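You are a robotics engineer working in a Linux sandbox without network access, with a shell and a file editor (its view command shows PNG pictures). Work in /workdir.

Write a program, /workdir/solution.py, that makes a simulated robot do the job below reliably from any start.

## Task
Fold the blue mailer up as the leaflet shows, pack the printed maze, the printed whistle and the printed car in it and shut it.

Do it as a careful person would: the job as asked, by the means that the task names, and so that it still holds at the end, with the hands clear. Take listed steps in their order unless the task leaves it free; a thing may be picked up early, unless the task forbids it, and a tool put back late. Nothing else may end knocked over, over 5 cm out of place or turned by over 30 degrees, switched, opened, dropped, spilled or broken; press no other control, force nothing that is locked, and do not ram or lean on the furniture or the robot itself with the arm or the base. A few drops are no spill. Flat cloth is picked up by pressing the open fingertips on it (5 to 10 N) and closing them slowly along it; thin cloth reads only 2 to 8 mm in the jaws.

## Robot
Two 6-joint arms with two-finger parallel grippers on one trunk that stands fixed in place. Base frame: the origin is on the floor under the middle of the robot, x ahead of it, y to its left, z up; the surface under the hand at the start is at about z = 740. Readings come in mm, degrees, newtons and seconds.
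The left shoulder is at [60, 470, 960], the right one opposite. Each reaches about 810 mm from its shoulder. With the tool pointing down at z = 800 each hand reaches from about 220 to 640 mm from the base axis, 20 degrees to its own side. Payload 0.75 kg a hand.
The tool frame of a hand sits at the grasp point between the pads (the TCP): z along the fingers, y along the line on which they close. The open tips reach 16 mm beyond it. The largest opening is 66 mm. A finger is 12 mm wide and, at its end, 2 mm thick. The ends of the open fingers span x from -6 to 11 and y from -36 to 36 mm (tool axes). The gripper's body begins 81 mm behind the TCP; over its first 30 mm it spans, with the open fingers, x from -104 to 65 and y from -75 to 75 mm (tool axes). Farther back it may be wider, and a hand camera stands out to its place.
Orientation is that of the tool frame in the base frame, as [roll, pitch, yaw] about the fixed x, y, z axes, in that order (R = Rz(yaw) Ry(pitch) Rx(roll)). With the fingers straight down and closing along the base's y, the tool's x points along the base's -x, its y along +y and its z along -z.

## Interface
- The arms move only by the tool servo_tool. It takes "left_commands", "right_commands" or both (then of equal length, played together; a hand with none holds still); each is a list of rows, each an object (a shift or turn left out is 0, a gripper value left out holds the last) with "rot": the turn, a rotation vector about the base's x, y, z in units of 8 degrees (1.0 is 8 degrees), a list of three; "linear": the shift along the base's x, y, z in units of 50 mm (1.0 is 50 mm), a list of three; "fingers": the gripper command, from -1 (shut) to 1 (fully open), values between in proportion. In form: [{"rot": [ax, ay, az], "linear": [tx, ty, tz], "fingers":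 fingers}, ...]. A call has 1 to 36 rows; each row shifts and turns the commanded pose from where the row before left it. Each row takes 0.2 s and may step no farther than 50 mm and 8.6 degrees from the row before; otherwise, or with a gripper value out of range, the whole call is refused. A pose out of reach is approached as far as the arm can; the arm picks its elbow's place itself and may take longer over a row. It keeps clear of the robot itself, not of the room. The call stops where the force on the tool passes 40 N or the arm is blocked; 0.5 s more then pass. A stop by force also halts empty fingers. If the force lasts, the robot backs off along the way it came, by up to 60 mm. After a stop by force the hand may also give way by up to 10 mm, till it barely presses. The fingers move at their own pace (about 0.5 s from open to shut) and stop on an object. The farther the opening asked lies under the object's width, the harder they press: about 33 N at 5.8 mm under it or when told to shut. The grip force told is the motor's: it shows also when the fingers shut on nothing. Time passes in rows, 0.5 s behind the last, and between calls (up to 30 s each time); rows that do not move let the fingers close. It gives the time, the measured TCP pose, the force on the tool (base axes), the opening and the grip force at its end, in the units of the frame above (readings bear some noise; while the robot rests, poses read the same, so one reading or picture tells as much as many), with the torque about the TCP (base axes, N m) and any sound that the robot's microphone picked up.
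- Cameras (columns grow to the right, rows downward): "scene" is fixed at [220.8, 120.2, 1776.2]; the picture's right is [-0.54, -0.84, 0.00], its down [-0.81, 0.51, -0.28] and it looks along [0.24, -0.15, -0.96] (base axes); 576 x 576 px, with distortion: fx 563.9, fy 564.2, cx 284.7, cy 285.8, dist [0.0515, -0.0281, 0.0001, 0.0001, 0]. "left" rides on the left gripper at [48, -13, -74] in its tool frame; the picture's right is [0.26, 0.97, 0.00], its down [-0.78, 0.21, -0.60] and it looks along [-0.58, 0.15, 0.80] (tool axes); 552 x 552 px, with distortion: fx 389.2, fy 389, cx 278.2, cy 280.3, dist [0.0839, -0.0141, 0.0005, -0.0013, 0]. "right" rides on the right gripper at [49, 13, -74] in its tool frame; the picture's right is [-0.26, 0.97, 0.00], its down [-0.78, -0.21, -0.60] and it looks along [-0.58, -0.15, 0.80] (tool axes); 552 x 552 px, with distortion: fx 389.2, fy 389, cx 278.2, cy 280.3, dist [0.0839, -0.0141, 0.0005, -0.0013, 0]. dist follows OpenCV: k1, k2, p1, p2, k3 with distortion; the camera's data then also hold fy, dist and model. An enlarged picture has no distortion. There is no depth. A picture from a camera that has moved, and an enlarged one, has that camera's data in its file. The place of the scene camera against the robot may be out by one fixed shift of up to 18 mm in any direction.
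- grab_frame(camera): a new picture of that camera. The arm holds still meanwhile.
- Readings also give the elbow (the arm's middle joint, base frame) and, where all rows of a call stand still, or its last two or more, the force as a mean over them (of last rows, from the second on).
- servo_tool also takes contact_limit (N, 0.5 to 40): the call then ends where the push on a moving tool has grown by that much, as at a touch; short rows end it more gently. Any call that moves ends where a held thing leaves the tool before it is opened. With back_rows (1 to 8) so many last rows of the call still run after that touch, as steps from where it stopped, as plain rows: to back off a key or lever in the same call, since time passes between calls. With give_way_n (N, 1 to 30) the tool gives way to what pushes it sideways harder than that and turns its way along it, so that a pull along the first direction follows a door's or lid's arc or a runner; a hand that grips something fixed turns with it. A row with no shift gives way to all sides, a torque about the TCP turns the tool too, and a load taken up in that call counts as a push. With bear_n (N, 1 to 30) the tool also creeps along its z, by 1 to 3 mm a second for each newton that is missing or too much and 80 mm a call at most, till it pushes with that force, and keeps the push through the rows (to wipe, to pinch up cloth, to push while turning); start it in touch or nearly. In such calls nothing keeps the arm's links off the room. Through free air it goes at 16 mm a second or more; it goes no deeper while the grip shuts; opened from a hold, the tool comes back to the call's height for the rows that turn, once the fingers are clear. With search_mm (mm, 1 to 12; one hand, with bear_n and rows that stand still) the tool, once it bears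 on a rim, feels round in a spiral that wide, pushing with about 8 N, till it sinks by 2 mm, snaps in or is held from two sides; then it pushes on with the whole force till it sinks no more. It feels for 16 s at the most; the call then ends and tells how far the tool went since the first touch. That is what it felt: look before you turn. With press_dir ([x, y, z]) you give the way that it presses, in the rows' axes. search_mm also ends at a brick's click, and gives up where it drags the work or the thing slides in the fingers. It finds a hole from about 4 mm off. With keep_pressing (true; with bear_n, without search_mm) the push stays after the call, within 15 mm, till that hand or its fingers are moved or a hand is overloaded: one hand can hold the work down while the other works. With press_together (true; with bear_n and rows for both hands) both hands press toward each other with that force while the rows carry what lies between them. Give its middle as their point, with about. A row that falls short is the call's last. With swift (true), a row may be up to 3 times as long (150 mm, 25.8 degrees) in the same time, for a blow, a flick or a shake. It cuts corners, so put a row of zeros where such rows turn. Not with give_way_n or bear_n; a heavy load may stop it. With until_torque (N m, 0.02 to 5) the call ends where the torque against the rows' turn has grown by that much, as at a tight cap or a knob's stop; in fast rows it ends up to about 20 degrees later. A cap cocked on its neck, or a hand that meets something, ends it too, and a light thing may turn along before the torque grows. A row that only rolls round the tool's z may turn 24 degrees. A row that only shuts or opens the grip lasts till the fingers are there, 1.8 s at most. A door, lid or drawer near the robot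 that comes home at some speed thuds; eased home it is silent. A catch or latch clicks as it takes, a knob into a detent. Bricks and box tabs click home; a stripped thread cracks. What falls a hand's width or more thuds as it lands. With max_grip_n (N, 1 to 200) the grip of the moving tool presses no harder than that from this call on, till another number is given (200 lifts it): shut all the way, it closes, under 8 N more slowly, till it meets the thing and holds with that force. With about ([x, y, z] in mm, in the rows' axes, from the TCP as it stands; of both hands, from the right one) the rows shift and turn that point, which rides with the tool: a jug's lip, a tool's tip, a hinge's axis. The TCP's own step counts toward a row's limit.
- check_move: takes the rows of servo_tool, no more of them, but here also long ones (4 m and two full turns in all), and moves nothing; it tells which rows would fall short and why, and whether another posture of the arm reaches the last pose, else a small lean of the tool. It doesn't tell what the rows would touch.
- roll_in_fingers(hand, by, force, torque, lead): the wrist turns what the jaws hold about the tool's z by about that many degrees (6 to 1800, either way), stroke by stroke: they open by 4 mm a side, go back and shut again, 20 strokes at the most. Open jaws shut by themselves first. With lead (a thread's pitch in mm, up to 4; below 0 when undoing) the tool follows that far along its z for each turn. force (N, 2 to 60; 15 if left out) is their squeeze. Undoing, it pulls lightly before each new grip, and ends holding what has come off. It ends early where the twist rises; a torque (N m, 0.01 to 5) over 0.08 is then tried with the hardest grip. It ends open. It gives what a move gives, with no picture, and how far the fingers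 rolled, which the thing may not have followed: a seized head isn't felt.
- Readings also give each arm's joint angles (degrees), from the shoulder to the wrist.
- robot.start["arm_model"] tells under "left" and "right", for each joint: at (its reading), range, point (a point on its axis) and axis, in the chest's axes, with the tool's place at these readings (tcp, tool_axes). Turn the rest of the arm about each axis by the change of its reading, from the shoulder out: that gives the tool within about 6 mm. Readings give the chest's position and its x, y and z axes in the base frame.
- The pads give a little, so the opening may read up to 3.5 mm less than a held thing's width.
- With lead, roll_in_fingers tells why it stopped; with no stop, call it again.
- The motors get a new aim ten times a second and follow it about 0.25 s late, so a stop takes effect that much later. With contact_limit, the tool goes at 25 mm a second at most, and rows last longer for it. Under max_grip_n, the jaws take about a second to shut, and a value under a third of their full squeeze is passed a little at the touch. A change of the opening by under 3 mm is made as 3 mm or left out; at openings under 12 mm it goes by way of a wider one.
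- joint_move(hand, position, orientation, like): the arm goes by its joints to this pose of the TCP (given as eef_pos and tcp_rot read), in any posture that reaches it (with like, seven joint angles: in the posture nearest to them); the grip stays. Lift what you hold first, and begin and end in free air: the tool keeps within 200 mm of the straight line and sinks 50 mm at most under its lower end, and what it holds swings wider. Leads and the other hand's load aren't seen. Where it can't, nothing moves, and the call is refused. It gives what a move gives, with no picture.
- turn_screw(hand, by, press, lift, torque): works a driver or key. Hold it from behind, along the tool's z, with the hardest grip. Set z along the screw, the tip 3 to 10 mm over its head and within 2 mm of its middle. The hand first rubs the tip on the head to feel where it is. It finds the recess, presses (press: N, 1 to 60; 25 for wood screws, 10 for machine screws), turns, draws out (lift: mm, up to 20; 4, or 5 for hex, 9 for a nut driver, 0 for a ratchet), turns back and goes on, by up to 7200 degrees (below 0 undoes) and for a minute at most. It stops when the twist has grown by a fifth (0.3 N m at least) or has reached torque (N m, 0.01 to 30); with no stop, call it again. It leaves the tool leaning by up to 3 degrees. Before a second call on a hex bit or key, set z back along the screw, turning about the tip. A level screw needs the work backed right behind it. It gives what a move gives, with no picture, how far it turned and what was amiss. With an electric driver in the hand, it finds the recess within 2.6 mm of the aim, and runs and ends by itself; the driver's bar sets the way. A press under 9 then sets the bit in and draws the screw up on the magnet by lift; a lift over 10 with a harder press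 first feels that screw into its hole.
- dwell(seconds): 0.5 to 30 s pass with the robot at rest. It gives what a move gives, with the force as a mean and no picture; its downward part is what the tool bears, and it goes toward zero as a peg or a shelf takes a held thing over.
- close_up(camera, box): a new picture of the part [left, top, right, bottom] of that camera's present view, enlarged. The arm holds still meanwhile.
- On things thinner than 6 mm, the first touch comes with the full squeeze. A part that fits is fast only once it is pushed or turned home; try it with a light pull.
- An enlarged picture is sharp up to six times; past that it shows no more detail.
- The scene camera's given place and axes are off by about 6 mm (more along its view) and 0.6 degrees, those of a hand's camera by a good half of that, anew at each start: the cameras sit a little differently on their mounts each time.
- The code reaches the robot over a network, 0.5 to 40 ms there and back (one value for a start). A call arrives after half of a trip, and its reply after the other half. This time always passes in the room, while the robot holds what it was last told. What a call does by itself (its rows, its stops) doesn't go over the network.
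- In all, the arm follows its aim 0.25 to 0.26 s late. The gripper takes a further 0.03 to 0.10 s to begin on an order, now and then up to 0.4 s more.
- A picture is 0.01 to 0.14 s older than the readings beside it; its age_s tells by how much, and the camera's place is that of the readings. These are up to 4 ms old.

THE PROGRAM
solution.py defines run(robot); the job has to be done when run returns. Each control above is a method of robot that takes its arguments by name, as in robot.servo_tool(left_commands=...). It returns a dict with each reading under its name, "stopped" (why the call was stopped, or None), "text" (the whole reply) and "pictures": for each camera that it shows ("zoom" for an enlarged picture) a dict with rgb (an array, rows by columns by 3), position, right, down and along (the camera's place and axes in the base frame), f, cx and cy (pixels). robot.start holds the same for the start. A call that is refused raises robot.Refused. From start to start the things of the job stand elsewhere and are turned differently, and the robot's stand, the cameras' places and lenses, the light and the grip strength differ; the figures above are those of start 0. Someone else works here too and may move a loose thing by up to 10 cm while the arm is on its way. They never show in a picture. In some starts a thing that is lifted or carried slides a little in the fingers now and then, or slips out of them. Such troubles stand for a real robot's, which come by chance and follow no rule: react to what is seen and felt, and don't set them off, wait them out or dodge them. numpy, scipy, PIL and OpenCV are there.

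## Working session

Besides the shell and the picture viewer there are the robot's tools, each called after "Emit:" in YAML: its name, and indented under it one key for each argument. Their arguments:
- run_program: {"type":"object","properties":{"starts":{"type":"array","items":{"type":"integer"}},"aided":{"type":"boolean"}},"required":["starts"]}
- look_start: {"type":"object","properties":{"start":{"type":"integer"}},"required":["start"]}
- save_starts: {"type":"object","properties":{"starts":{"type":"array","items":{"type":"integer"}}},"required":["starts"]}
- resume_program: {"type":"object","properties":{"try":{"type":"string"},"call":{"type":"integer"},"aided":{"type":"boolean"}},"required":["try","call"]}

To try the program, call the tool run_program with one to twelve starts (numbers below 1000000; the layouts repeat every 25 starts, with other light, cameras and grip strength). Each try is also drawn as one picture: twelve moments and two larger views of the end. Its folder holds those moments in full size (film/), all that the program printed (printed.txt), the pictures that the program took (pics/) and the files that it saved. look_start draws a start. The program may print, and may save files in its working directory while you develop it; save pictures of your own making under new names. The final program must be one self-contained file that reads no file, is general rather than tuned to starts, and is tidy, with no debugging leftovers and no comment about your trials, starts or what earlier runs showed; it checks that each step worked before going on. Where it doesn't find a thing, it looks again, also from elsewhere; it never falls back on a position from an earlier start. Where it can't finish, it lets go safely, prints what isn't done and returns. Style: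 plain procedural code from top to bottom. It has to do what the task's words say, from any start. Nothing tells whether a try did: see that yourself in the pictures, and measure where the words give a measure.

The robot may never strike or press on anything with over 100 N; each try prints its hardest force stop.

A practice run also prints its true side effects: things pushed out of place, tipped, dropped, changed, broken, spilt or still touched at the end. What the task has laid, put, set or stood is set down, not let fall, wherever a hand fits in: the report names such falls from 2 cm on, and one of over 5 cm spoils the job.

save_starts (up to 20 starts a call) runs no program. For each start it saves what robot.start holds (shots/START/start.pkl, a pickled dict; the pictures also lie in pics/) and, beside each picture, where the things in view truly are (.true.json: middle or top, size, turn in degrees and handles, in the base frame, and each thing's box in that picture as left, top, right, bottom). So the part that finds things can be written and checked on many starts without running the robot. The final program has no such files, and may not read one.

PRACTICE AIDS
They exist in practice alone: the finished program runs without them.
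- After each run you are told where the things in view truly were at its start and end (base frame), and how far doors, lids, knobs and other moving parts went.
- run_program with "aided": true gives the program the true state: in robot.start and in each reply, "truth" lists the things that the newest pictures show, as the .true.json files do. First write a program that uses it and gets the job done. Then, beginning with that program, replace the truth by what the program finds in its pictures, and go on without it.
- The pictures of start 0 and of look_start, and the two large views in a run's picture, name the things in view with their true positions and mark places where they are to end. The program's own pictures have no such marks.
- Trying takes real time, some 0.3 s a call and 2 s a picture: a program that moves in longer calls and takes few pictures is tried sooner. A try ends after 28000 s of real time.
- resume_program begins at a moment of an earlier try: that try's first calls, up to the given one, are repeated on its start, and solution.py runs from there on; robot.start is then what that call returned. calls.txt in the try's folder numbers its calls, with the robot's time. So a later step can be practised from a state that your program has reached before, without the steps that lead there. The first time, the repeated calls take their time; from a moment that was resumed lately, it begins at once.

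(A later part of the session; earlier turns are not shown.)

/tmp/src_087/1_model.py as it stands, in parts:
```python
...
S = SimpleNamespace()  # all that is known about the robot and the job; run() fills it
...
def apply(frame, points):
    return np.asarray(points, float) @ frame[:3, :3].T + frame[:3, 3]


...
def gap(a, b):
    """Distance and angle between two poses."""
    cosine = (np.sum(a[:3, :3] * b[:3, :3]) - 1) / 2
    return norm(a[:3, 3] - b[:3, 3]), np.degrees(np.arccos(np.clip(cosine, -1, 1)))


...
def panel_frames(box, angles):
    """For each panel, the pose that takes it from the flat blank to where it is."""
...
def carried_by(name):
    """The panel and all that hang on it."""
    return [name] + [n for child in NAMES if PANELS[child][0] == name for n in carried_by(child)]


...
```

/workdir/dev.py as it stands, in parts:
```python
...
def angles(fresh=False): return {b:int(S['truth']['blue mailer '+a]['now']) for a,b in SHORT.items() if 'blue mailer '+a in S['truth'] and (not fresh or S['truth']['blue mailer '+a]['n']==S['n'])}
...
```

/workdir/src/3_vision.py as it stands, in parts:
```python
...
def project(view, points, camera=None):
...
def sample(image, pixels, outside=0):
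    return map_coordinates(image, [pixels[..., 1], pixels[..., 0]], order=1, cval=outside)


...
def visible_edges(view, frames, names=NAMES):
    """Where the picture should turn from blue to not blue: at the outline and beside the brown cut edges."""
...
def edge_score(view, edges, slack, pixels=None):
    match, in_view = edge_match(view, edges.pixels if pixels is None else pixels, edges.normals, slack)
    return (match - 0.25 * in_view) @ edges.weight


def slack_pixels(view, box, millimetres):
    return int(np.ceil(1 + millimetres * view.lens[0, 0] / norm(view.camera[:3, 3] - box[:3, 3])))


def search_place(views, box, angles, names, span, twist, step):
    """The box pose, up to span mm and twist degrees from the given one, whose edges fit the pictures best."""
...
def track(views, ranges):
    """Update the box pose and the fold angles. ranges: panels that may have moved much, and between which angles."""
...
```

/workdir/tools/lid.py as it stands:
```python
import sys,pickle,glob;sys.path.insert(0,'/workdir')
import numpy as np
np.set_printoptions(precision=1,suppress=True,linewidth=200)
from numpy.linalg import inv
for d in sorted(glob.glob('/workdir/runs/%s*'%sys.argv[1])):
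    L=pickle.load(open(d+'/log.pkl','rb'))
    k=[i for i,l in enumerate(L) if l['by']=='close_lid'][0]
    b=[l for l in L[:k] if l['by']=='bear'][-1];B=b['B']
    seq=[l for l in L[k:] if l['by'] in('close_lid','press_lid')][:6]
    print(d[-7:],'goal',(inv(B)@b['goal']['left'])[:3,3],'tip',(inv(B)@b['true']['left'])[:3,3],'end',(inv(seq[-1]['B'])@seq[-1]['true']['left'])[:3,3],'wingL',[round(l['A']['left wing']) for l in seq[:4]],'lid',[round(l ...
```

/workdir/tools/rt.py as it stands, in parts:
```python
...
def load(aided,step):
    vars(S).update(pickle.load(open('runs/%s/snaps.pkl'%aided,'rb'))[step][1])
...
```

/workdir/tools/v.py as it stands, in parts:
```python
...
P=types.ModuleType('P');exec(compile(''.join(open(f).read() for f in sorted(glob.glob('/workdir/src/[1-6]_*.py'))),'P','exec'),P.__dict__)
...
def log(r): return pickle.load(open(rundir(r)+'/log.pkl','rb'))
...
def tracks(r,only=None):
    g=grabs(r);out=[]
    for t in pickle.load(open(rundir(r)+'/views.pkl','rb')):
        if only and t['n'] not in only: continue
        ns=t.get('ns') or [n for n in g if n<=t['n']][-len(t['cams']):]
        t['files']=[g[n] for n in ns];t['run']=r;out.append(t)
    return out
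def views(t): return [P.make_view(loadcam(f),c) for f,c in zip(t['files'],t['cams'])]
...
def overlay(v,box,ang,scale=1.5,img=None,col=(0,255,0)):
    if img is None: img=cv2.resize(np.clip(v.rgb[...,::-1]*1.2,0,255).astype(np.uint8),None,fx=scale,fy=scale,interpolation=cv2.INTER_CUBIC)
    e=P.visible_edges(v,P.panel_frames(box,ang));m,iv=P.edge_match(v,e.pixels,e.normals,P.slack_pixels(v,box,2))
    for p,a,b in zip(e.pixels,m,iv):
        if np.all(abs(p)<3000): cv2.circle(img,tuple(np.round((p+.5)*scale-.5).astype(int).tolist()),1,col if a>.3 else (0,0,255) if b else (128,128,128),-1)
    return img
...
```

```bash
cd /workdir; nproc; free -g | head -2; ls runs | tail -50 | tr '\n' ' '; cat tools/hf.py; cat tools/v.py; python3 tools/ev.py 094 | grep -v "slip\|close:" | cut -c1-200
```

```text
2
               total        used        free      shared  buff/cache   available
Mem:               3           0           3           0           0           3
085_start15 086_start25 086_start26 086_start27 086_start29 086_start31 086_start32 086_start33 086_start34 086_start35 086_start37 086_start38 086_start40 087_start28 087_start30 087_start36 087_start39 087_start41 087_start42 087_start43 087_start44 087_start45 087_start46 087_start47 087_start48 088_start28 089_start30 090_start36 091_start39 092_start41 093_start1000 093_start10459 093_start11510 093_start12561 093_start2051 093_start3102 093_start4153 093_start5204 093_start6255 093_start7306 093_start8357 093_start9408 094_start10459 094_start12561 094_start13612 094_start14663 094_start15714 094_start2051 094_start4153 094_start5204 """hf.py RUN a b hand: one hand's force, offset from goal and joints per call"""
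from v import *
r,a,b,h=sys.argv[1],int(sys.argv[2]),int(sys.argv[3]),sys.argv[4];inv=np.linalg.inv
for l in log(r):
    if a<=l['n']<=b and l['name']!='grab_frame' and l['by']!='fly':
        T=inv(l['box'])@l['true'][h];C=inv(l['box'])@P.back(l['cmd'][h],-16);F=np.array(l['read'][h+'_ft_force']);o=P.OTHER[h]
        print(l['n'],l['by'][:10],''.join(x[0] for x in l['hands']),T[:3,3],'cmd',C[:3,3],'F',F.round().astype(int),'|%.0f|'%np.linalg.norm(F),'q',np.round(l['read'][h+'_joint angles'])[[0,1,3,4,5,6]].astype(int),'other F',np.round(l['read'][o+'_ft_force']).astype(int))
"""shared dev helpers: load final sources as module P, reload tracker inputs of a run"""
import sys,glob,pickle,json,types,numpy as np,cv2
sys.path.insert(0,'/workdir');sys.path.insert(0,'/workdir/tools')
np.set_printoptions(precision=1,suppress=True,linewidth=200)
P=types.ModuleType('P');exec(compile(''.join(open(f).read() for f in sorted(glob.glob('/workdir/src/[1-6]_*.py'))),'P','exec'),P.__dict__)
def rundir(r): return glob.glob('/workdir/runs/%s'%(r.replace(',','_start') if ',' in r else r+'_*'))[0] if r else sorted(glob.glob('/workdir/runs/*'))[-1]
def loadcam(f):
    cam={k:(np.array(v) if isinstance(v,list) else v) for k,v in json.load(open(f[:-3]+'json')).items()};cam['rgb']=cv2.imread(f)[...,::-1].copy();return cam
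def log(r): return pickle.load(open(rundir(r)+'/log.pkl','rb'))
def grabs(r):
    d=rundir(r);G=[l['n'] for l in log(r) if l['name'] in('grab_frame','close_up')]
    F=sorted((f for f in glob.glob(d+'/pics/*.png')),key=lambda f:int(f.split('/')[-1].split('_')[0]))
    F=F[len(F)-len(G):];return dict(zip(G,F))
def tracks(r,only=None):
    g=grabs(r);out=[]
    for t in pickle.load(open(rundir(r)+'/views.pkl','rb')):
        if only and t['n'] not in only: continue
        ns=t.get('ns') or [n for n in g if n<=t['n']][-len(t['cams']):]
        t['files']=[g[n] for n in ns];t['run']=r;out.append(t)
    return out
def views(t): return [P.make_view(loadcam(f),c) for f,c in zip(t['files'],t['cams'])]
def short(n):
    p=n.split()
    if p[0] not in P.SIDE: return n
    return {'front ear':'earF','back ear':'earB'}.get(' '.join(p[1:]),p[1])+p[0][0].upper()
def overlay(v,box,ang,scale=1.5,img=None,col=(0,255,0)):
    if img is None: img=cv2.resize(np.clip(v.rgb[...,::-1]*1.2,0,255).astype(np.uint8),None,fx=scale,fy=scale,interpolation=cv2.INTER_CUBIC)
    e=P.visible_edges(v,P.panel_frames(box,ang));m,iv=P.edge_match(v,e.pixels,e.normals,P.slack_pixels(v,box,2))
    for p,a,b in zip(e.pixels,m,iv):
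        if np.all(abs(p)<3000): cv2.circle(img,tuple(np.round((p+.5)*scale-.5).astype(int).tolist()),1,col if a>.3 else (0,0,255) if b else (128,128,128),-1)
    return img
if __name__=='__main__':
    r=sys.argv[1];rows=[]
    for t in tracks(r,[int(a) for a in sys.argv[2:]]):
        rows.append(np.hstack([overlay(v,*t['after'],scale=1.3) for v in views(t)[-2:]]))
    cv2.imwrite('/workdir/view/a.png',np.vstack(rows))
094_start10459 == step 13 call 678 t 1603 real 985 ['misfit 0.43'] | drag x2, pry_front x2, recover x1, straighten back x1, straighten front x1, latch_side left x1, flatten_wing right x1, pull x2, lat
     207 STOP  stopped in row 4 (left hand): the force on the tool passed its limit pry
     SETBACK 207 pry_front stopped in row 4 (left hand): the force on the tool passed its limit at 40 N (the readin
094_start12561 == step 13 call 649 t 1551 real 938 ['misfit 0.65'] | set_aside maze x2, recover x1, drag x2, straighten back x1, straighten front x1, latch_side left x1, flatten_wing right x1, latch_s
     SETBACK 82 set_aside the maze is not in the fingers
094_start13612 == step 13 call 660 t 1585 real 959 ['misfit 0.42'] | drag x3, straighten back x1, straighten front x1, latch_side left x1, flatten_wing right x1, latch_side right x1
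094_start14663 == step 13 call 653 t 1588 real 953 ['misfit 0.38'] | drag x3, straighten back x1, straighten front x1, latch_side left x1, flatten_wing right x1, latch_side right x1
094_start15714 == step 13 call 657 t 1595 real 957 ['misfit 0.38'] | drag x3, straighten back x1, straighten front x1, latch_side left x1, flatten_wing right x1, latch_side right x1
094_start2051 == step 13 call 693 t 1660 real 997 ['misfit 0.41'] | drag x3, pry_front x3, straighten back x1, straighten front x1, latch_side left x1, flatten_wing right x1, latch_side right x1
094_start4153 == step 13 call 642 t 1546 real 934 ['misfit 0.45'] | drag x2, straighten back x1, straighten front x1, latch_side left x1, flatten_wing right x1, latch_side right x1
094_start5204 == step 13 call 660 t 1563 real 948 ['misfit 0.37'] | drag x4, straighten back x1, straighten front x1, latch_side left x1, flatten_wing right x1, latch_side right x1
```

```bash
cd /workdir; cat > tools/hp.py <<'E'
"""hp.py PREFIXES: holder force readings through the first pry_front of each run"""
from v import *
for p in sys.argv[1:]:
  for d in sorted(glob.glob('/workdir/runs/%s*'%p)):
    try: L=pickle.load(open(d+'/log.pkl','rb'));sn=pickle.load(open(d+'/snaps.pkl','rb'))
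    except Exception: continue
    n0,n1=sn[5][0],sn[6][0]
    P_=[l for l in L if n0<l['n']<=n1]
    k=[i for i,l in enumerate(P_) if l['by']=='pry']
    b=[l for l in P_[:k[0]] if l['by']=='bear']
    first=[]
    for i in k:
        if first and i>first[-1]+1: break
        first.append(i)
    F=lambda l:np.array(l['read']['left_ft_force'])
    B0,B1=P_[first[0]]['B'],P_[first[-1]]['B']
    print(d[-14:].split('/')[-1],'bear',[round(np.linalg.norm(F(l))) for l in b],F(b[-1]).round().astype(int),'pry',[round(np.linalg.norm(F(P_[i]))) for i in first],F(P_[first[min(4,len(first)-1)]]).round().astype(int),'moved %.1f %.1f'%P.gap(B0,B1),'front %.0f'%P_[first[-1]]['A']['front'])
E
python3 tools/hp.py 086 087 094
```

```text
086_start25 bear [16, 22] [-1 -1 22] pry [24, 23, 23, 32, 30, 29, 28, 27] [15 -8 25] moved 0.8 0.1 front 10
086_start26 bear [20, 24] [ 2 -3 23] pry [25, 24, 25, 27, 27, 28, 29, 29] [12 -5 24] moved 0.5 0.3 front 19
086_start27 bear [18, 27] [ 5 -7 25] pry [24, 24, 24, 26, 25, 26, 25, 26] [10 -4 23] moved 0.2 0.1 front 19
086_start29 bear [20, 23] [-3  4 23] pry [26, 25, 25, 29, 28, 29, 27, 27] [12 -6 24] moved 0.6 0.2 front 18
086_start31 bear [20, 26] [ 5 -8 24] pry [26, 26, 25, 27, 27, 27, 26, 25] [11 -6 24] moved 0.3 0.2 front 20
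086_start32 bear [19, 25] [ 4 -7 24] pry [27, 26, 25, 25, 26, 27, 28, 26] [10 -4 24] moved 0.8 0.2 front 19
086_start33 bear [18, 24] [-2 -1 24] pry [26, 25, 25, 35, 31, 28, 24, 24] [ 18 -13  22] moved 1.6 1.0 front 20
086_start34 bear [18, 25] [ 0  1 25] pry [27, 27, 26, 29, 27, 27, 28, 27] [11 -6 24] moved 0.7 0.2 front 19
086_start35 bear [21, 24] [ 3 -6 23] pry [24, 24, 24, 28, 27, 27, 26, 26] [12 -8 23] moved 0.7 0.2 front 20
086_start37 bear [18, 27] [  6 -13  22] pry [25, 25, 25, 30, 30, 29, 24, 24] [ 14 -12  24] moved 1.3 0.6 front 18
086_start38 bear [24, 28] [ 1 -3 28] pry [26, 25, 25, 25, 24, 25, 25, 26] [ 9 -4 22] moved 1.5 0.8 front 18
086_start40 bear [19, 27] [  7 -11  24] pry [25, 25, 25, 27, 27, 28, 26, 26] [11 -6 24] moved 1.1 0.4 front 19
087_start28 bear [20, 25] [ 2 -4 25] pry [26, 26, 25, 26, 27, 28, 26, 26] [12 -6 24] moved 0.2 0.0 front 17
087_start30 bear [16, 25] [ 4 -9 23] pry [25, 24, 24, 24, 25, 26, 27, 28] [ 8  0 24] moved 1.3 0.6 front 19
087_start36 bear [20, 26] [ 4 -7 25] pry [27, 27, 25, 28, 27, 27, 26, 26] [10 -5 25] moved 1.1 0.3 front 18
087_start39 bear [20, 24] [ 3 -6 23] pry [22, 22, 22, 28, 27, 25, 23, 23] [13 -9 22] moved 0.9 0.4 front 19
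087_start41 bear [20, 30] [ 10 -15  24] pry [28, 27, 25, 29, 29, 27, 30, 29] [ 15 -10  22] moved 0.8 0.4 front 18
087_start42 bear [21, 25] [ 4 -5 24] pry [25, 24, 24, 25, 25, 27, 26, 29] [ 9 -2 23] moved 0.5 0.3 front 19
087_start43 bear [20, 28] [ 10 -14  22] pry [26, 28, 26, 26, 26, 26, 26, 26] [11 -5 22] moved 1.1 0.6 front 17
087_start44 bear [21, 27] [ 3 -5 26] pry [26, 26, 26, 26, 25, 26, 25, 26] [ 9 -3 23] moved 0.7 0.2 front 18
087_start45 bear [17, 26] [  9 -12  22] pry [25, 24, 24, 31, 26, 27, 25, 27] [ 9 -2 24] moved 1.0 0.4 front 0
087_start46 bear [21, 28] [ 2 -5 27] pry [26, 26, 25, 29, 29, 29, 27, 24] [13 -8 25] moved 0.5 0.3 front 18
087_start47 bear [22, 27] [  8 -12  23] pry [24, 25, 24, 31, 28, 27, 23, 23] [14 -9 23] moved 1.9 0.1 front 2
087_start48 bear [19, 27] [  4 -10  24] pry [25, 24, 23, 25, 26, 25, 23, 23] [ 8 -4 24] moved 1.0 0.4 front 19
094_start10459 bear [20, 26] [  5 -10  24] pry [24, 23, 24, 27, 7] [-5  6  0] moved 2.8 1.4 front 0
094_start12561 bear [22, 29] [  9 -13  25] pry [27, 25, 25, 27, 27, 27, 24, 26] [12 -8 23] moved 1.2 0.4 front 17
094_start13612 bear [20, 26] [  5 -10  24] pry [26, 25, 26, 27, 26, 26, 23, 28] [11 -7 23] moved 1.0 0.5 front 19
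094_start14663 bear [17, 24] [ 3 -8 23] pry [25, 24, 24, 26, 26, 26, 29, 30] [ 9 -5 23] moved 0.4 0.3 front 18
094_start15714 bear [19, 24] [ 4 -8 22] pry [24, 24, 23, 24, 24, 25, 25, 25] [ 6  0 23] moved 1.2 0.4 front 18
094_start2051 bear [19, 25] [ 3 -5 25] pry [26, 26, 27, 30, 30, 28, 24, 22] [14 -9 25] moved 1.2 0.1 front 0
094_start4153 bear [18, 28] [ 10 -12  23] pry [23, 22, 22, 28, 26, 27, 22, 23] [11 -7 23] moved 0.8 0.4 front 19
094_start5204 bear [21, 25] [ 5 -8 23] pry [25, 23, 25, 26, 27, 26, 24, 25] [12 -8 22] moved 0.9 0.3 front 18
```

```bash
cd /workdir; cat > tools/sa.py <<'E'
"""sa.py PREFIXES: score curves of search_angle on a 0.5 deg... grid for looks with ranges; saved for analysis"""
from v import *
import time
out=[]
for p in sys.argv[2:]:
  for d in sorted(glob.glob('/workdir/runs/%s*'%p)):
    r=d.split('/')[-1].replace('_start',',')
    try: T=tracks(r)
    except Exception as e: print(r,e);continue
    for t in T:
        if not t['ranges'] or not t['A']: continue
        V=views(t);box,angles=t['before'][0],dict(t['before'][1])
        moved=[n for name in t['ranges'] for n in P.carried_by(name)];steady=[n for n in P.NAMES if n not in moved]
        box=P.search_place(V,box,angles,steady,12,4,3)
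        for name,(lo,hi) in t['ranges'].items():
            vals=np.arange(lo,hi+.1,1.25)
            sc=np.array([sum(P.edge_score(v,P.visible_edges(v,fr),P.slack_pixels(v,box,2.5)) for v in V) for fr in (P.panel_frames(box,{**angles,name:x}) for x in vals)])
            out.append(dict(run=r,n=t['n'],name=name,vals=vals,sc=sc,pred=angles[name],true=t['A'][name],after=t['after'][1][name]))
            angles[name]=vals[np.argmax(sc-.02*abs(vals-angles[name]))]
    pickle.dump(out,open(sys.argv[1],'wb'))
E
(OMP_NUM_THREADS=1 timeout 560 python3 tools/sa.py /tmp/sa1.pkl 094 086 & OMP_NUM_THREADS=1 timeout 560 python3 tools/sa.py /tmp/sa2.pkl 087; wait); python3 -c "
import pickle
for f in '12': o=pickle.load(open('/tmp/sa%s.pkl'%f,'rb'));print(len(o),len({x['run'] for x in o}))"
```

```text
789 20
482 12
```

```bash
cd /workdir; cat > /tmp/an.py <<'E'
import pickle,numpy as np,collections
O=sum((pickle.load(open('/tmp/sa%s.pkl'%f,'rb')) for f in '12'),[])
# margin: best score near truth minus best score far from truth
R=collections.defaultdict(list)
for o in O:
    near=abs(o['vals']-o['true'])<=7
    if not near.any(): R[o['name'],'OUT'].append((0,o));continue
    far=abs(o['vals']-o['true'])>12
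    if not far.any(): continue
    i=np.argmax(np.where(far,o['sc'],-1e9));j=np.argmax(np.where(near,o['sc'],-1e9))
    R[o['name'].replace('left ','').replace('right ',''),(o['vals'][0],o['vals'][-1])].append((o['sc'][j]-o['sc'][i],o,o['vals'][i]))
for k,v in R.items():
    m=sorted(v,key=lambda x:x[0])
    print(k,len(v),'median %.0f'%np.median([x[0] for x in v]),'|',' '.join('%.0f(t%.0f p%.0f f%.0f)'%(x[0],x[1]['true'],x[1]['pred'],x[2] if len(x)>2 else 0) for x in m[:4]))
for prior in (0.02,0.05,0.1,0.2):
  for step in (1,2):
    bad=[o for o in O if abs(o['vals'][::step][np.argmax((o['sc']-prior*abs(o['vals']-o['pred']))[::step])]-o['true'])>10]
    print(prior,step,len(bad),collections.Counter(o['name'] for o in bad).most_common(5))
E
python3 /tmp/an.py
```

```text
('back', (np.float64(0.0), np.float64(70.0))) 65 median 73 | 4(t-0 p45 f14) 40(t-0 p1 f12) 51(t44 p45 f31) 53(t44 p45 f56)
('wing', (np.float64(-5.0), np.float64(45.0))) 65 median 24 | 5(t26 p27 f39) 12(t30 p31 f18) 14(t26 p25 f14) 15(t26 p26 f14)
('back', (np.float64(30.0), np.float64(110.0))) 32 median 22 | 9(t86 p88 f74) 10(t86 p88 f74) 10(t88 p88 f75) 11(t87 p88 f72)
('back ear', (np.float64(-35.0), np.float64(15.0))) 64 median 17 | 3(t-13 p-0 f-25) 3(t-13 p2 f-25) 3(t-13 p-0 f-26) 4(t-13 p-0 f-25)
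('front', (np.float64(0.0), np.float64(70.0))) 69 median 53 | 32(t0 p15 f12) 34(t18 p15 f31) 34(t18 p15 f5) 34(t19 p15 f32)
('front', (np.float64(20.0), np.float64(110.0))) 32 median 78 | 24(t89 p88 f60) 48(t89 p88 f106) 51(t89 p88 f58) 58(t89 p88 f55)
('front ear', (np.float64(-35.0), np.float64(15.0))) 64 median 25 | 8(t-14 p2 f-1) 9(t-14 p-1 f-1) 10(t-13 p-0 f-1) 12(t-14 p0 f-1)
('back', (np.float64(65.0), np.float64(100.0))) 96 median 78 | 39(t88 p88 f76) 50(t77 p85 f65) 50(t81 p82 f68) 52(t87 p88 f100)
('back ear', (np.float64(-30.0), np.float64(120.0))) 64 median 32 | 24(t90 p88 f74) 25(t90 p88 f72) 27(t90 p88 f78) 27(t90 p88 f72)
('front', (np.float64(65.0), np.float64(100.0))) 96 median 64 | 29(t82 p82 f66) 38(t90 p88 f65) 40(t84 p83 f69) 41(t82 p82 f65)
('front ear', (np.float64(-30.0), np.float64(120.0))) 64 median 31 | 17(t92 p88 f105) 18(t94 p88 f106) 21(t95 p88 f-30) 22(t93 p88 f105)
('outer', (np.float64(0.0), np.float64(100.0))) 129 median 63 | 18(t51 p50 f38) 20(t51 p50 f38) 25(t51 p50 f36) 25(t51 p50 f100)
('inner', (np.float64(-5.0), np.float64(110.0))) 129 median 30 | 7(t10 p14 f-2) 14(t15 p14 f2) 15(t10 p14 f22) 15(t14 p13 f1)
('outer', (np.float64(30.0), np.float64(100.0))) 106 median 66 | 34(t90 p90 f72) 37(t90 p90 f70) 37(t90 p90 f70) 38(t90 p90 f69)
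('wing', (np.float64(-25.0), np.float64(30.0))) 32 median 4 | 1(t-3 p0 f-15) 1(t-3 p0 f-16) 2(t-3 p0 f-16) 2(t-3 p0 f-21)
('tuck', (np.float64(0.0), np.float64(100.0))) 32 median 24 | 15(t62 p63 f41) 18(t63 p63 f46) 18(t63 p63 f50) 19(t63 p63 f46)
('wing', (np.float64(-10.0), np.float64(120.0))) 64 median 44 | 12(t94 p94 f71) 15(t93 p94 f120) 18(t97 p94 f20) 20(t94 p94 f64)
('lid', (np.float64(0.0), np.float64(97.5))) 34 median 46 | -1(t77 p91 f98) 15(t91 p91 f79) 20(t92 p91 f79) 26(t91 p91 f79)
('tuck', (np.float64(0.0), np.float64(120.0))) 34 median -0 | -6(t100 p88 f80) -1(t88 p88 f119) -1(t88 p88 f106) -1(t88 p88 f105)
0.02 1 5 [('tuck', 4), ('lid', 1)]
0.02 2 9 [('tuck', 6), ('back', 2), ('lid', 1)]
0.05 1 3 [('tuck', 2), ('lid', 1)]
0.05 2 4 [('back', 2), ('lid', 1), ('tuck', 1)]
0.1 1 2 [('lid', 1), ('tuck', 1)]
0.1 2 4 [('back', 2), ('lid', 1), ('tuck', 1)]
0.2 1 2 [('lid', 1), ('tuck', 1)]
0.2 2 4 [('back', 2), ('lid', 1), ('tuck', 1)]
```

```bash
cd /workdir; cat >> /tmp/an.py <<'E'
print()
for o in O:
    if o['name']=='lid' and (o['true']<88 or abs(o['after']-o['true'])>2.5): print(o['run'],o['n'],'t%.0f p%.0f after %.0f'%(o['true'],o['pred'],o['after']),dict(zip(o['vals'][48::2].round().astype(int).tolist(),o['sc'][48::2].round().astype(int).tolist())))
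    if o['name']=='back' and o['true']<5 and o['pred']>40: print(o['run'],o['n'],'t%.0f p%.0f after %.0f'%(o['true'],o['pred'],o['after']),o['sc'][:40:2].round())
E
python3 /tmp/an.py | tail -8; python3 tools/lid.py 086; python3 tools/lid.py 087
```

```text
087,41 640 t91 p91 after 98 {60: 81, 62: 78, 65: 74, 68: 76, 70: 101, 72: 121, 75: 139, 78: 140, 80: 146, 82: 148, 85: 148, 88: 156, 90: 147, 92: 167, 95: 170, 98: 188}
087,42 665 t91 p91 after 98 {60: 64, 62: 61, 65: 57, 68: 57, 70: 76, 72: 100, 75: 121, 78: 119, 80: 127, 82: 129, 85: 135, 88: 142, 90: 133, 92: 161, 95: 161, 98: 177}
087,43 654 t91 p91 after 98 {60: 97, 62: 92, 65: 87, 68: 86, 70: 108, 72: 123, 75: 146, 78: 150, 80: 154, 82: 157, 85: 162, 88: 174, 90: 182, 92: 188, 95: 190, 98: 202}
087,44 683 t92 p91 after 99 {60: 97, 62: 94, 65: 92, 68: 88, 70: 104, 72: 122, 75: 143, 78: 145, 80: 149, 82: 151, 85: 148, 88: 156, 90: 154, 92: 183, 95: 184, 98: 202}
087,45 672 t91 p91 after 98 {60: 65, 62: 62, 65: 61, 68: 59, 70: 77, 72: 90, 75: 106, 78: 110, 80: 116, 82: 120, 85: 128, 88: 137, 90: 124, 92: 136, 95: 137, 98: 144}
087,46 644 t91 p91 after 96 {60: 83, 62: 79, 65: 74, 68: 73, 70: 82, 72: 105, 75: 132, 78: 138, 80: 144, 82: 146, 85: 151, 88: 152, 90: 137, 92: 157, 95: 155, 98: 158}
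087,47 674 t91 p91 after 95 {60: 66, 62: 63, 65: 60, 68: 58, 70: 81, 72: 102, 75: 116, 78: 116, 80: 122, 82: 123, 85: 128, 88: 143, 90: 144, 92: 152, 95: 156, 98: 172}
087,48 652 t91 p91 after 98 {60: 64, 62: 59, 65: 57, 68: 57, 70: 79, 72: 100, 75: 118, 78: 118, 80: 125, 82: 128, 85: 136, 88: 148, 90: 149, 92: 167, 95: 170, 98: 188}
start25 goal [ 6.7 81.3 78.3] tip [ 8.9 81.1 78.2] end [ 8.6 81.3 78.2] wingL [96, 96, 96, 96] lid [71, 90, 91, 91, 91] topL 90 91 91 held -2.8
start26 goal [ 2.3 81.3 78.9] tip [ 2.1 80.5 78.8] end [ 1.9 81.4 79. ] wingL [95, 96, 107, 106] lid [72, 80, 83, 91, 91] topL 90 90 90 held 7.9
start27 goal [ 0.1 81.3 77. ] tip [ 3.7 82.2 76.5] end [ 3.3 82.3 76.3] wingL [96, 95, 95, 95] lid [70, 89, 91, 91, 91] topL 92 92 92 held -3.9
start29 goal [-1.  90.7 77.2] tip [-0.4 88.9 77. ] end [ 0.2 88.6 77. ] wingL [96, 96, 96, 96] lid [71, 75, 89, 91, 91] topL 90 90 90 held -0.3
start31 goal [ 1.3 87.8 77. ] tip [ 1.4 89.2 76.5] end [ 0.6 88.2 76.4] wingL [95, 95, 95, 95] lid [72, 91, 91, 91, 91] topL 94 95 95 held -3.8
start32 goal [-3.  85.  75.9] tip [ 1.1 86.3 75.9] end [ 0.2 85.8 76. ] wingL [96, 95, 95, 95] lid [73, 89, 91, 91, 91] topL 94 95 94 held -4.8
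start33 goal [ 9.4 85.8 76.5] tip [13.4 87.2 76. ] end [13.5 87.1 75.9] wingL [97, 94, 94, 94] lid [71, 90, 91, 91, 91] topL 88 89 88 held -4.2
start34 goal [ 4.9 83.9 75.5] tip [ 8.5 83.8 75.5] end [ 8.4 83.8 75.4] wingL [97, 97, 97, 98] lid [70, 77, 89, 91, 91] topL 89 89 89 held -0.4
start35 goal [-2.5 87.1 77.9] tip [ 4.5 91.7 76.8] end [ 3.2 91.8 77. ] wingL [98, 98, 98, 98] lid [72, 91, 91, 91, 91] topL 81 81 81 held -4.0
start37 goal [ 4.5 92.4 76.2] tip [ 4.  93.7 75.6] end [ 4.2 94.2 75.6] wingL [94, 94, 94, 94] lid [72, 91, 91, 91, 91] topL 86 86 86 held -3.5
start38 goal [ 4.1 82.9 75.5] tip [ 4.8 82.1 75.5] end [ 4.8 82.2 75.4] wingL [96, 95, 95, 95] lid [69, 89, 91, 91, 91] topL 90 90 90 held -3.2
start40 goal [ 3.2 84.  75.8] tip [ 1.6 81.9 75.1] end [ 1.9 83.9 74.6] wingL [96, 135, 124, 119] lid [63, 67, 80, 80, 80] topL 87 91 92 held 12.9
start28 goal [-3.2 87.1 75.6] tip [ 1.8 85.2 75.5] end [-37.7 356.4 194.2] wingL [100, 100, 100, 99] lid [70, 89, 91, 91, 91] topL 91 92 92 held -4.1
start30 goal [ 6.5 89.  76.4] tip [10.9 89.  76.4] end [-24.3 352.  195.3] wingL [95, 95, 95, 95] lid [71, 90, 91, 91, 91] topL 91 91 91 held -3.7
start36 goal [ 2.3 88.7 76.2] tip [ 6.  87.8 76. ] end [-33.4 360.2 186.3] wingL [98, 98, 98, 98] lid [70, 76, 90, 91, 92] topL 94 94 94 held -1.8
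start39 goal [ 0.9 87.1 76.5] tip [ 4.4 85.7 76.4] end [-39. 356. 187.] wingL [97, 97, 97, 97] lid [68, 78, 89, 91, 91] topL 92 92 92 held -1.7
start41 goal [ 2.6 83.8 76.4] tip [ 2.  81.8 76.4] end [-24.7 353.9 194.8] wingL [98, 98, 98, 98] lid [72, 90, 91, 91, 91] topL 92 92 92 held -4.0
start42 goal [ 3.9 84.4 76.5] tip [ 5.3 83.  76.4] end [-37.7 352.3 187.2] wingL [97, 97, 97, 97] lid [71, 78, 90, 91, 91] topL 91 90 90 held -1.8
start43 goal [ 5.9 90.4 77.2] tip [ 8.  91.2 77. ] end [-30.4 357.5 197.7] wingL [97, 96, 96, 96] lid [72, 90, 91, 91, 91] topL 92 92 92 held -3.3
start44 goal [ 1.7 82.5 75.5] tip [ 3.6 82.8 75.4] end [-24.9 351.9 195.9] wingL [98, 98, 98, 98] lid [71, 91, 91, 92, 92] topL 95 94 94 held -3.7
start45 goal [-0.  83.6 77.4] tip [ 5.9 83.1 77.4] end [-29.2 359.4 187.1] wingL [96, 95, 95, 95] lid [72, 76, 90, 91, 91] topL 95 94 94 held -1.4
start46 goal [ 3.8 89.1 76.3] tip [ 7.1 91.2 75.6] end [-28.7 356.6 195.2] wingL [97, 97, 97, 97] lid [73, 91, 91, 91, 91] topL 87 87 87 held -0.9
start47 goal [-0.2 86.4 76.6] tip [ 0.7 84.8 76.5] end [-52.1 352.3 190.9] wingL [96, 96, 96, 96] lid [70, 90, 91, 91, 91] topL 92 92 92 held -3.2
start48 goal [ 6.2 87.2 75.9] tip [ 7.5 88.9 75.8] end [-29.  351.4 195.5] wingL [97, 97, 97, 97] lid [72, 90, 91, 91, 91] topL 88 88 88 held -3.4
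```

```bash
cd /workdir; python3 /tmp/an.py | grep "^0[89]" | grep -v "t9[12] p91" | cut -c1-260; for r in 086_start40 086_start26; do sed -n '/== step 12/,$p' runs/$r/out.txt | grep -v close | cut -c1-200; done
```

```text
086,29 167 t-0 p45 after -0 [  1.   4.  12.  15.  15.  10.   8.   8.   9.   5.  -1.  -5.  -5.  -7.
086,40 630 t77 p91 after 76 {60: 100, 62: 97, 65: 94, 68: 94, 70: 105, 72: 131, 75: 156, 78: 178, 80: 188, 82: 170, 85: 159, 88: 154, 90: 156, 92: 175, 95: 173, 98: 189}
== step 12 call 601 t 1401 real 854
   614 see 0.82 394,-12,0.5 e3,2,0.5 lid=-2 topL=80(87) innerL=98(93) earBL=93(90)
   630 see 0.81 394,-15,0.5 e2,2,0.7 lid=76 tuck=101 topL=80(91) innerL=98(88) earBL=93(90)
630 reseat_lid
   642 see 0.70 394,-15,0.6 e2,1,0.5 topL=80(91) innerL=98(88) earBL=93(90)
   654 see 0.80 394,-14,0.4 e2,2,0.4 lid=84(92) tuck=121(88) topL=80(91) innerL=98(88) earBL=93(90)
654 reseat_lid
   666 see 0.85 394,-15,0.4 e2,1,0.4 lid=85(91) tuck=121(88) topL=80(92) innerL=98(88) earBL=93(90)
   678 see 0.88 395,-14,0.6 e2,2,0.5 lid=98(92) tuck=82(88) outerL=84(90) topL=78(92) innerL=97(88) earBL=93(90)
== step 13 call 679 t 1621 real 979
== step 12 call 639 t 1488 real 930
   652 see 0.80 394,-14,0.2 e1,-1,0.2 lid=-1 topL=82(90) innerL=98(89) earBL=94(90) earFR=83(90) earBR=93(90)
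   665 see 0.88 395,-13,0.2 e3,-0,0.3 back=89(91) lid=98(91) tuck=82(88) outerL=83(90) topL=79(90) innerL=98(89) earBL=94(90) earFR=81(90) earBR=93(90)
== step 13 call 666 t 1574 real 983
```

```bash
cd /workdir; python3 - <<'E'
import sys;sys.path.insert(0,'tools')
from v import *
rows=[]
for r,n in (('086,40',630),('086,40',654),('087,45',672)):
    t=tracks(r,[n])[0]
    rows.append(np.hstack([overlay(v,*t['after'],scale=1.0) for v in views(t)[-2:]]))
cv2.imwrite('view/a.png',np.vstack(rows))
E
```

```text
(no output)
```

View /workdir/view/a.png

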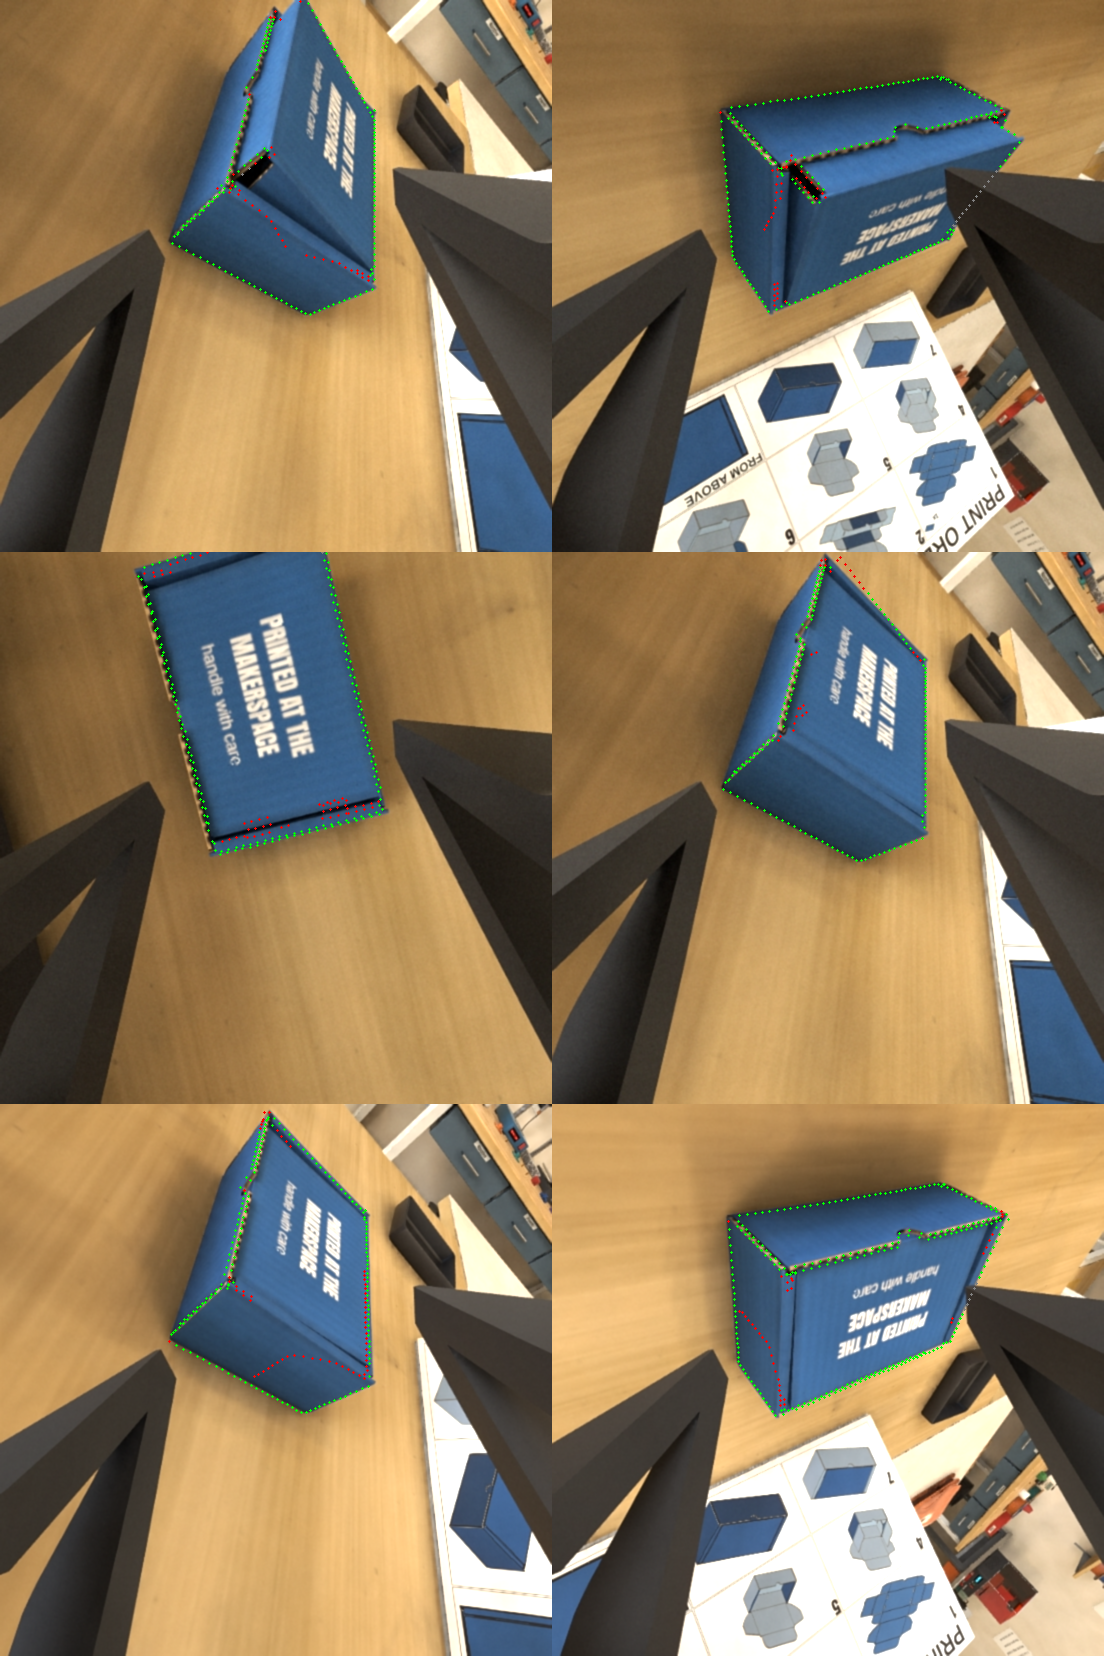

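```bash
cd /workdir; cat src/1_model.py | sed -n '1,228p' | grep -v '^$' | sed -n '1,200p'
```

```text
"""Fold the blue mailer as the leaflet shows, pack the three printed toys in it and shut it.
Units are mm, degrees and newtons. Poses are 4x4 matrices; a hand's pose is that of the point
midway between its fingertips. The box frame lies on the table under the middle of the mailer's
floor, with u toward the lid and v to the left. A hand's own coordinates (u, w, z) mirror v so
that w points to that hand's side.
"""
import re
from collections import Counter
from contextlib import suppress
from types import SimpleNamespace
import cv2
import numpy as np
from numpy.linalg import inv, norm
from scipy.ndimage import map_coordinates
from scipy.optimize import least_squares
from scipy.spatial import cKDTree
from scipy.spatial.transform import Rotation
S = SimpleNamespace()  # all that is known about the robot and the job; run() fills it
U, V, Z = np.eye(3)
SIDE = {'left': 1, 'right': -1}
OTHER = {'left': 'right', 'right': 'left'}
TABLE = 740.0
CARD = 3.0
OPEN = 66.0
class Setback(Exception):
    """A move could not be made; the step may be tried again."""
class GiveUp(Exception):
    """The job cannot go on."""
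# ---------------------------------------------------------------- geometry
def sin(angle):
    return np.sin(np.radians(angle))
def cos(angle):
    return np.cos(np.radians(angle))
def bearing(vector):
    return np.degrees(np.arctan2(vector[1], vector[0]))
def unit(vector):
    return np.asarray(vector, float) / (norm(vector, axis=-1, keepdims=True) + 1e-12)
def turn(vector):
    """Rotation matrix of a rotation vector in degrees."""
    return cv2.Rodrigues(np.radians(np.asarray(vector, float)))[0]
def turn_vector(matrix):
    return Rotation.from_matrix(matrix).as_rotvec(degrees=True)
def axes(z, x):
    """Orientation with the given z axis and its x axis as near to x as can be."""
    z = unit(z)
    x = unit(x - z * np.dot(x, z))
    return np.stack([x, np.cross(z, x), z], 1)
def pose(rotation, position):
    matrix = np.eye(4)
    matrix[:3, :3], matrix[:3, 3] = rotation, position
    return matrix
def shift(vector):
    return pose(np.eye(3), vector)
def flat_pose(x, y, yaw, z=TABLE):
    return pose(turn(yaw * Z), [x, y, z])
def small_pose(values):
    return pose(turn(values[3:6]), values[:3])
def apply(frame, points):
    return np.asarray(points, float) @ frame[:3, :3].T + frame[:3, 3]
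def up(frame, height):
    return shift(height * Z) @ frame
def back(frame, distance):
    return frame @ shift(-distance * Z)
def gap(a, b):
    """Distance and angle between two poses."""
    cosine = (np.sum(a[:3, :3] * b[:3, :3]) - 1) / 2
    return norm(a[:3, 3] - b[:3, 3]), np.degrees(np.arccos(np.clip(cosine, -1, 1)))
def blend(a, b, share):
    rotation = turn(share * turn_vector(b[:3, :3] @ a[:3, :3].T)) @ a[:3, :3]
    return pose(rotation, a[:3, 3] + share * (b[:3, 3] - a[:3, 3]))
def sweep(start, end, step):
    """Values after start up to end, no more than step apart."""
    return np.linspace(start, end, int(abs(end - start) / step) + 2)[1:]
# ---------------------------------------------------------------- the mailer as hinged panels
WALL_U, WALL_W, HEIGHT = 59.0, 93.2, 65.0  # hinges of the walls, and their height
EAR_W, WING_W, LID_U, TUCK_U = 89.8, 82.2, 124.0, 238.6
EAR = [(62.2, 89.8), (62.2, 141.5), (66, 145.5), (106.5, 145.5), (120.5, 120.5), (122.8, 89.8)]
WING = [(126.7, 82.2), (128.5, 90), (139, 109), (149, 120), (166, 132), (176, 138.7), (213.5, 138.7), (233, 82.2)]
SLOT = [(19.4, 84.6), (44.3, 84.6), (44.3, 89.5), (19.4, 89.5)]
def ring(corners, flip_u=1, flip_v=1):
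    """Mirrored polygon, counter-clockwise."""
    corners = np.array(corners, float) * [flip_u, flip_v]
    return corners if cv2.contourArea(corners.astype(np.float32), True) > 0 else corners[::-1]
def both_halves(half):
    return ring(half + [(u, -v) for u, v in half[::-1]])
def list_panels():
    """name: (parent, point on the hinge, hinge axis, outline in the flat blank)"""
    panels = {
        'floor': (None, None, None, both_halves([(-59, 93.2), (59, 93.2)])),
        'front': ('floor', -WALL_U * U, V,
                  both_halves([(-59, 89.8), (-124, 89.8), (-124, 11), (-116.2, 7.8), (-113, 1)])),
        'back': ('floor', WALL_U * U, -V, both_halves([(59, 89.8), (124, 89.8)])),
        'lid': ('back', LID_U * U, -V, both_halves([(124, 82.2), (238.6, 82.2)])),
        'tuck': ('lid', TUCK_U * U, -V, both_halves([(238.6, 78), (277, 78), (288, 75), (296, 67), (299, 56)])),
    }
    for side, s in SIDE.items():
        for name, parent, hinge, outline, flip_u in (
                ('outer', 'floor', WALL_W, [(-60.6, 93.2), (60.6, 93.2), (60.6, 158.4), (-60.6, 158.4)], 1),
                ('top', side + ' outer', 158.4, [(-56.6, 158.4), (56.6, 158.4), (56.6, 164.9), (-56.6, 164.9)], 1),
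                ('inner', side + ' top', 164.9, [(-56.5, 164.9), (56.5, 164.9), (53.5, 229.3), (-53.5, 229.3)], 1),
                ('front ear', 'front', EAR_W, EAR, -1), ('back ear', 'back', EAR_W, EAR, 1),
                ('wing', 'lid', WING_W, WING, 1)):
            panels[side + ' ' + name] = (parent, s * hinge * V, s * U, ring(outline, flip_u, s))
    return panels
PANELS = list_panels()
NAMES = list(PANELS)
SLOTS = [ring(SLOT, a, b)[::-1] for a in (1, -1) for b in (1, -1)]
MAP_ORIGIN = np.array([130, 240])
def draw_blank():
    """Number of the panel at each half millimetre of the flat blank; -1 beside it."""
    picture = np.full((960, 870), -1, np.int16)
    for number, outline in [(k, PANELS[name][3]) for k, name in enumerate(NAMES)] + [(-1, slot) for slot in SLOTS]:
        cv2.fillPoly(picture, [np.round((outline + MAP_ORIGIN) * 2).astype(np.int32)], number)
    return picture
BLANK = draw_blank()
def panel_at(points):
    cells = np.clip((points[..., :2] + MAP_ORIGIN) * 2 + 0.5, 0, [869, 959]).astype(int)
    return BLANK[cells[..., 1], cells[..., 0]]
def sample_outlines():
    """Points along all panel edges: their panel, place, outward normal and whether the edge is a cut."""
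    rows = []
    for number, name in enumerate(NAMES):
        for outline in [PANELS[name][3]] + (SLOTS if name == 'floor' else []):
            for a, b in zip(outline, np.roll(outline, -1, 0)):
                count, along = int(norm(b - a) / 5), unit(b - a)
                rows += [[number, *(a + (i + 0.5) / count * (b - a)), 0, along[1], -along[0], 0] for i in range(count)]
    rows = np.array(rows)
    points, normals = rows[:, 1:4], rows[:, 4:]
    return rows[:, 0].astype(int), points, normals, panel_at(points + normals) < 0
EDGE_PANEL, EDGE_POINT, EDGE_NORMAL, EDGE_CUT = sample_outlines()
def panel_frames(box, angles):
    """For each panel, the pose that takes it from the flat blank to where it is."""
    frames = {'floor': up(box, CARD / 2)}
    for name in NAMES[1:]:
        parent, point, axis, _ = PANELS[name]
        rotation = turn(axis * angles[name])
        frames[name] = frames[parent] @ pose(rotation, point - rotation @ point)
    return np.array(list(frames.values()))
def panel_frame(name, changes=None):
    """A panel's pose in the box frame, with some fold angles changed."""
    return panel_frames(np.eye(4), {**S.angles, **(changes or {})})[NAMES.index(name)]
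def carried_by(name):
    """The panel and all that hang on it."""
    return [name] + [n for child in NAMES if PANELS[child][0] == name for n in carried_by(child)]
def card_cloud():
    """Points all over the mailer as it stands."""
    grid = np.mgrid[-124:300:4, -230:231:4, 0:1].reshape(3, -1).T
    grid = grid[panel_at(grid) >= 0]
    points, owner = np.r_[grid, EDGE_POINT], np.r_[panel_at(grid), EDGE_PANEL]
    return place_points(panel_frames(S.box, S.angles), owner, points)
def place_points(frames, owner, points, directions=False):
    turned = np.einsum('nij,nj->ni', frames[owner, :3, :3], points)
    return turned if directions else turned + frames[owner, :3, 3]
```

```bash
cd /workdir; cat > /tmp/lidt.py <<'E'
import sys;sys.path.insert(0,'/workdir/tools')
from v import *
from itertools import product
def ajar(view,box):
    hull=cv2.convexHull(P.project(view,P.apply(box,list(product((-64,64),(-98,98),(0,71))))).astype(np.float32))
    pts=P.project(view,P.apply(box,list(product(range(-50,-19,6),range(-76,77,19),range(72,84,2)))))
    out=np.array([cv2.pointPolygonTest(hull,tuple(map(float,p)),False)<0 for p in pts])&(P.sample(view.robot,pts,1)==0)
    return int((P.sample(view.tone,pts)[out]>.7).sum()),int(out.sum())
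for p in sys.argv[1:]:
  for d in sorted(glob.glob('/workdir/runs/%s*'%p)):
    r=d.split('/')[-1].replace('_start',',')
    try: T=tracks(r)
    except Exception as e: continue
    for t in T:
        if 'lid' not in t['ranges']: continue
        V=views(t);P.S.box,P.S.angles=t['before'][0],dict(t['before'][1])
        ok=P.track(V,{'lid':(0,92.5),'tuck':(0,120)});A=P.S.angles
        print(r,t['n'],'true %.0f'%(t['A']['lid']+t['A']['back']),'old %.0f'%(t['after'][1]['lid']+t['after'][1]['back']),'new %.0f tuck %.0f'%(A['lid']+A['back'],A['tuck']),[ajar(v,P.S.box) for v in V])
E
python3 /tmp/lidt.py 086 094 087 080 077 2>&1 | cut -c1-120
```

```text
086,25 609 true 182 old 189 new 187 tuck 85 [(0, 12), (0, 0)]
086,26 665 true 182 old 187 new 183 tuck 87 [(0, 10), (0, 0)]
086,27 620 true 182 old 188 new 186 tuck 87 [(0, 10), (0, 0)]
086,29 664 true 182 old 189 new 186 tuck 86 [(0, 12), (0, 0)]
086,31 628 true 182 old 187 new 177 tuck 97 [(0, 12), (0, 0)]
086,32 650 true 182 old 190 new 185 tuck 86 [(0, 12), (0, 0)]
086,33 636 true 182 old 187 new 183 tuck 83 [(0, 12), (0, 0)]
086,34 624 true 182 old 189 new 186 tuck 87 [(0, 12), (0, 0)]
086,35 643 true 182 old 186 new 183 tuck 85 [(0, 12), (0, 0)]
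086,37 631 true 182 old 190 new 181 tuck 87 [(0, 12), (0, 0)]
086,38 626 true 182 old 189 new 185 tuck 87 [(0, 12), (0, 0)]
086,40 630 true 167 old 167 new 167 tuck 101 [(7, 7), (0, 0)]
086,40 654 true 182 old 174 new 174 tuck 121 [(0, 0), (0, 11)]
086,40 678 true 182 old 188 new 182 tuck 85 [(0, 6), (0, 0)]
094,10459 677 true 182 old 189 new 187 tuck 85 [(0, 12), (0, 0)]
094,12561 648 true 182 old 188 new 185 tuck 87 [(0, 12), (0, 0)]
094,13612 659 true 182 old 189 new 186 tuck 87 [(0, 12), (0, 0)]
094,14663 652 true 182 old 188 new 184 tuck 87 [(0, 12), (0, 0)]
094,15714 656 true 182 old 189 new 186 tuck 87 [(0, 10), (0, 0)]
094,2051 692 true 182 old 188 new 184 tuck 87 [(0, 12), (0, 0)]
094,4153 641 true 182 old 188 new 184 tuck 85 [(0, 7), (0, 0)]
094,5204 659 true 182 old 188 new 184 tuck 87 [(0, 12), (0, 0)]
087,28 633 true 182 old 188 new 182 tuck 95 [(0, 12), (0, 0)]
087,30 620 true 182 old 188 new 182 tuck 85 [(0, 12), (0, 0)]
087,36 649 true 182 old 189 new 186 tuck 87 [(0, 10), (0, 0)]
087,39 656 true 182 old 189 new 186 tuck 87 [(0, 12), (0, 0)]
087,41 640 true 182 old 188 new 184 tuck 88 [(0, 10), (0, 0)]
087,42 665 true 182 old 189 new 186 tuck 86 [(0, 12), (0, 0)]
087,43 654 true 182 old 188 new 184 tuck 88 [(0, 10), (0, 0)]
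087,44 683 true 182 old 189 new 184 tuck 86 [(0, 11), (0, 0)]
087,45 672 true 182 old 189 new 177 tuck 105 [(0, 12), (0, 0)]
087,46 644 true 182 old 184 new 176 tuck 84 [(0, 8), (0, 0)]
087,47 674 true 182 old 186 new 177 tuck 95 [(0, 12), (0, 0)]
087,48 652 true 182 old 189 new 186 tuck 87 [(0, 12), (0, 0)]
080,13 665 true 182 old 188 new 186 tuck 87 [(0, 9), (0, 0)]
080,14 642 true 182 old 187 new 185 tuck 85 [(0, 4), (0, 0)]
080,16 593 true 182 old 189 new 183 tuck 85 [(0, 6), (0, 0)]
080,17 649 true 182 old 188 new 186 tuck 86 [(0, 8), (0, 0)]
080,20 680 true 182 old 187 new 182 tuck 90 [(0, 10), (0, 0)]
080,21 652 true 182 old 185 new 183 tuck 86 [(0, 8), (0, 0)]
080,22 674 true 182 old 187 new 184 tuck 87 [(0, 6), (0, 0)]
080,23 654 true 182 old 189 new 186 tuck 87 [(0, 8), (0, 0)]
080,24 600 true 182 old 188 new 184 tuck 87 [(0, 8), (0, 0)]
077,10 613 true 182 old 183 new 178 tuck 100 [(0, 10), (0, 0)]
077,12 613 true 182 old 184 new 183 tuck 85 [(0, 2), (0, 0)]
077,6 629 true 182 old 185 new 182 tuck 85 [(0, 10), (0, 0)]
077,7 599 true 182 old 187 new 183 tuck 85 [(0, 9), (0, 0)]
077,8 610 true 182 old 188 new 183 tuck 84 [(0, 10), (0, 0)]
077,9 611 true 182 old 184 new 184 tuck 87 [(0, 10), (0, 0)]
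```

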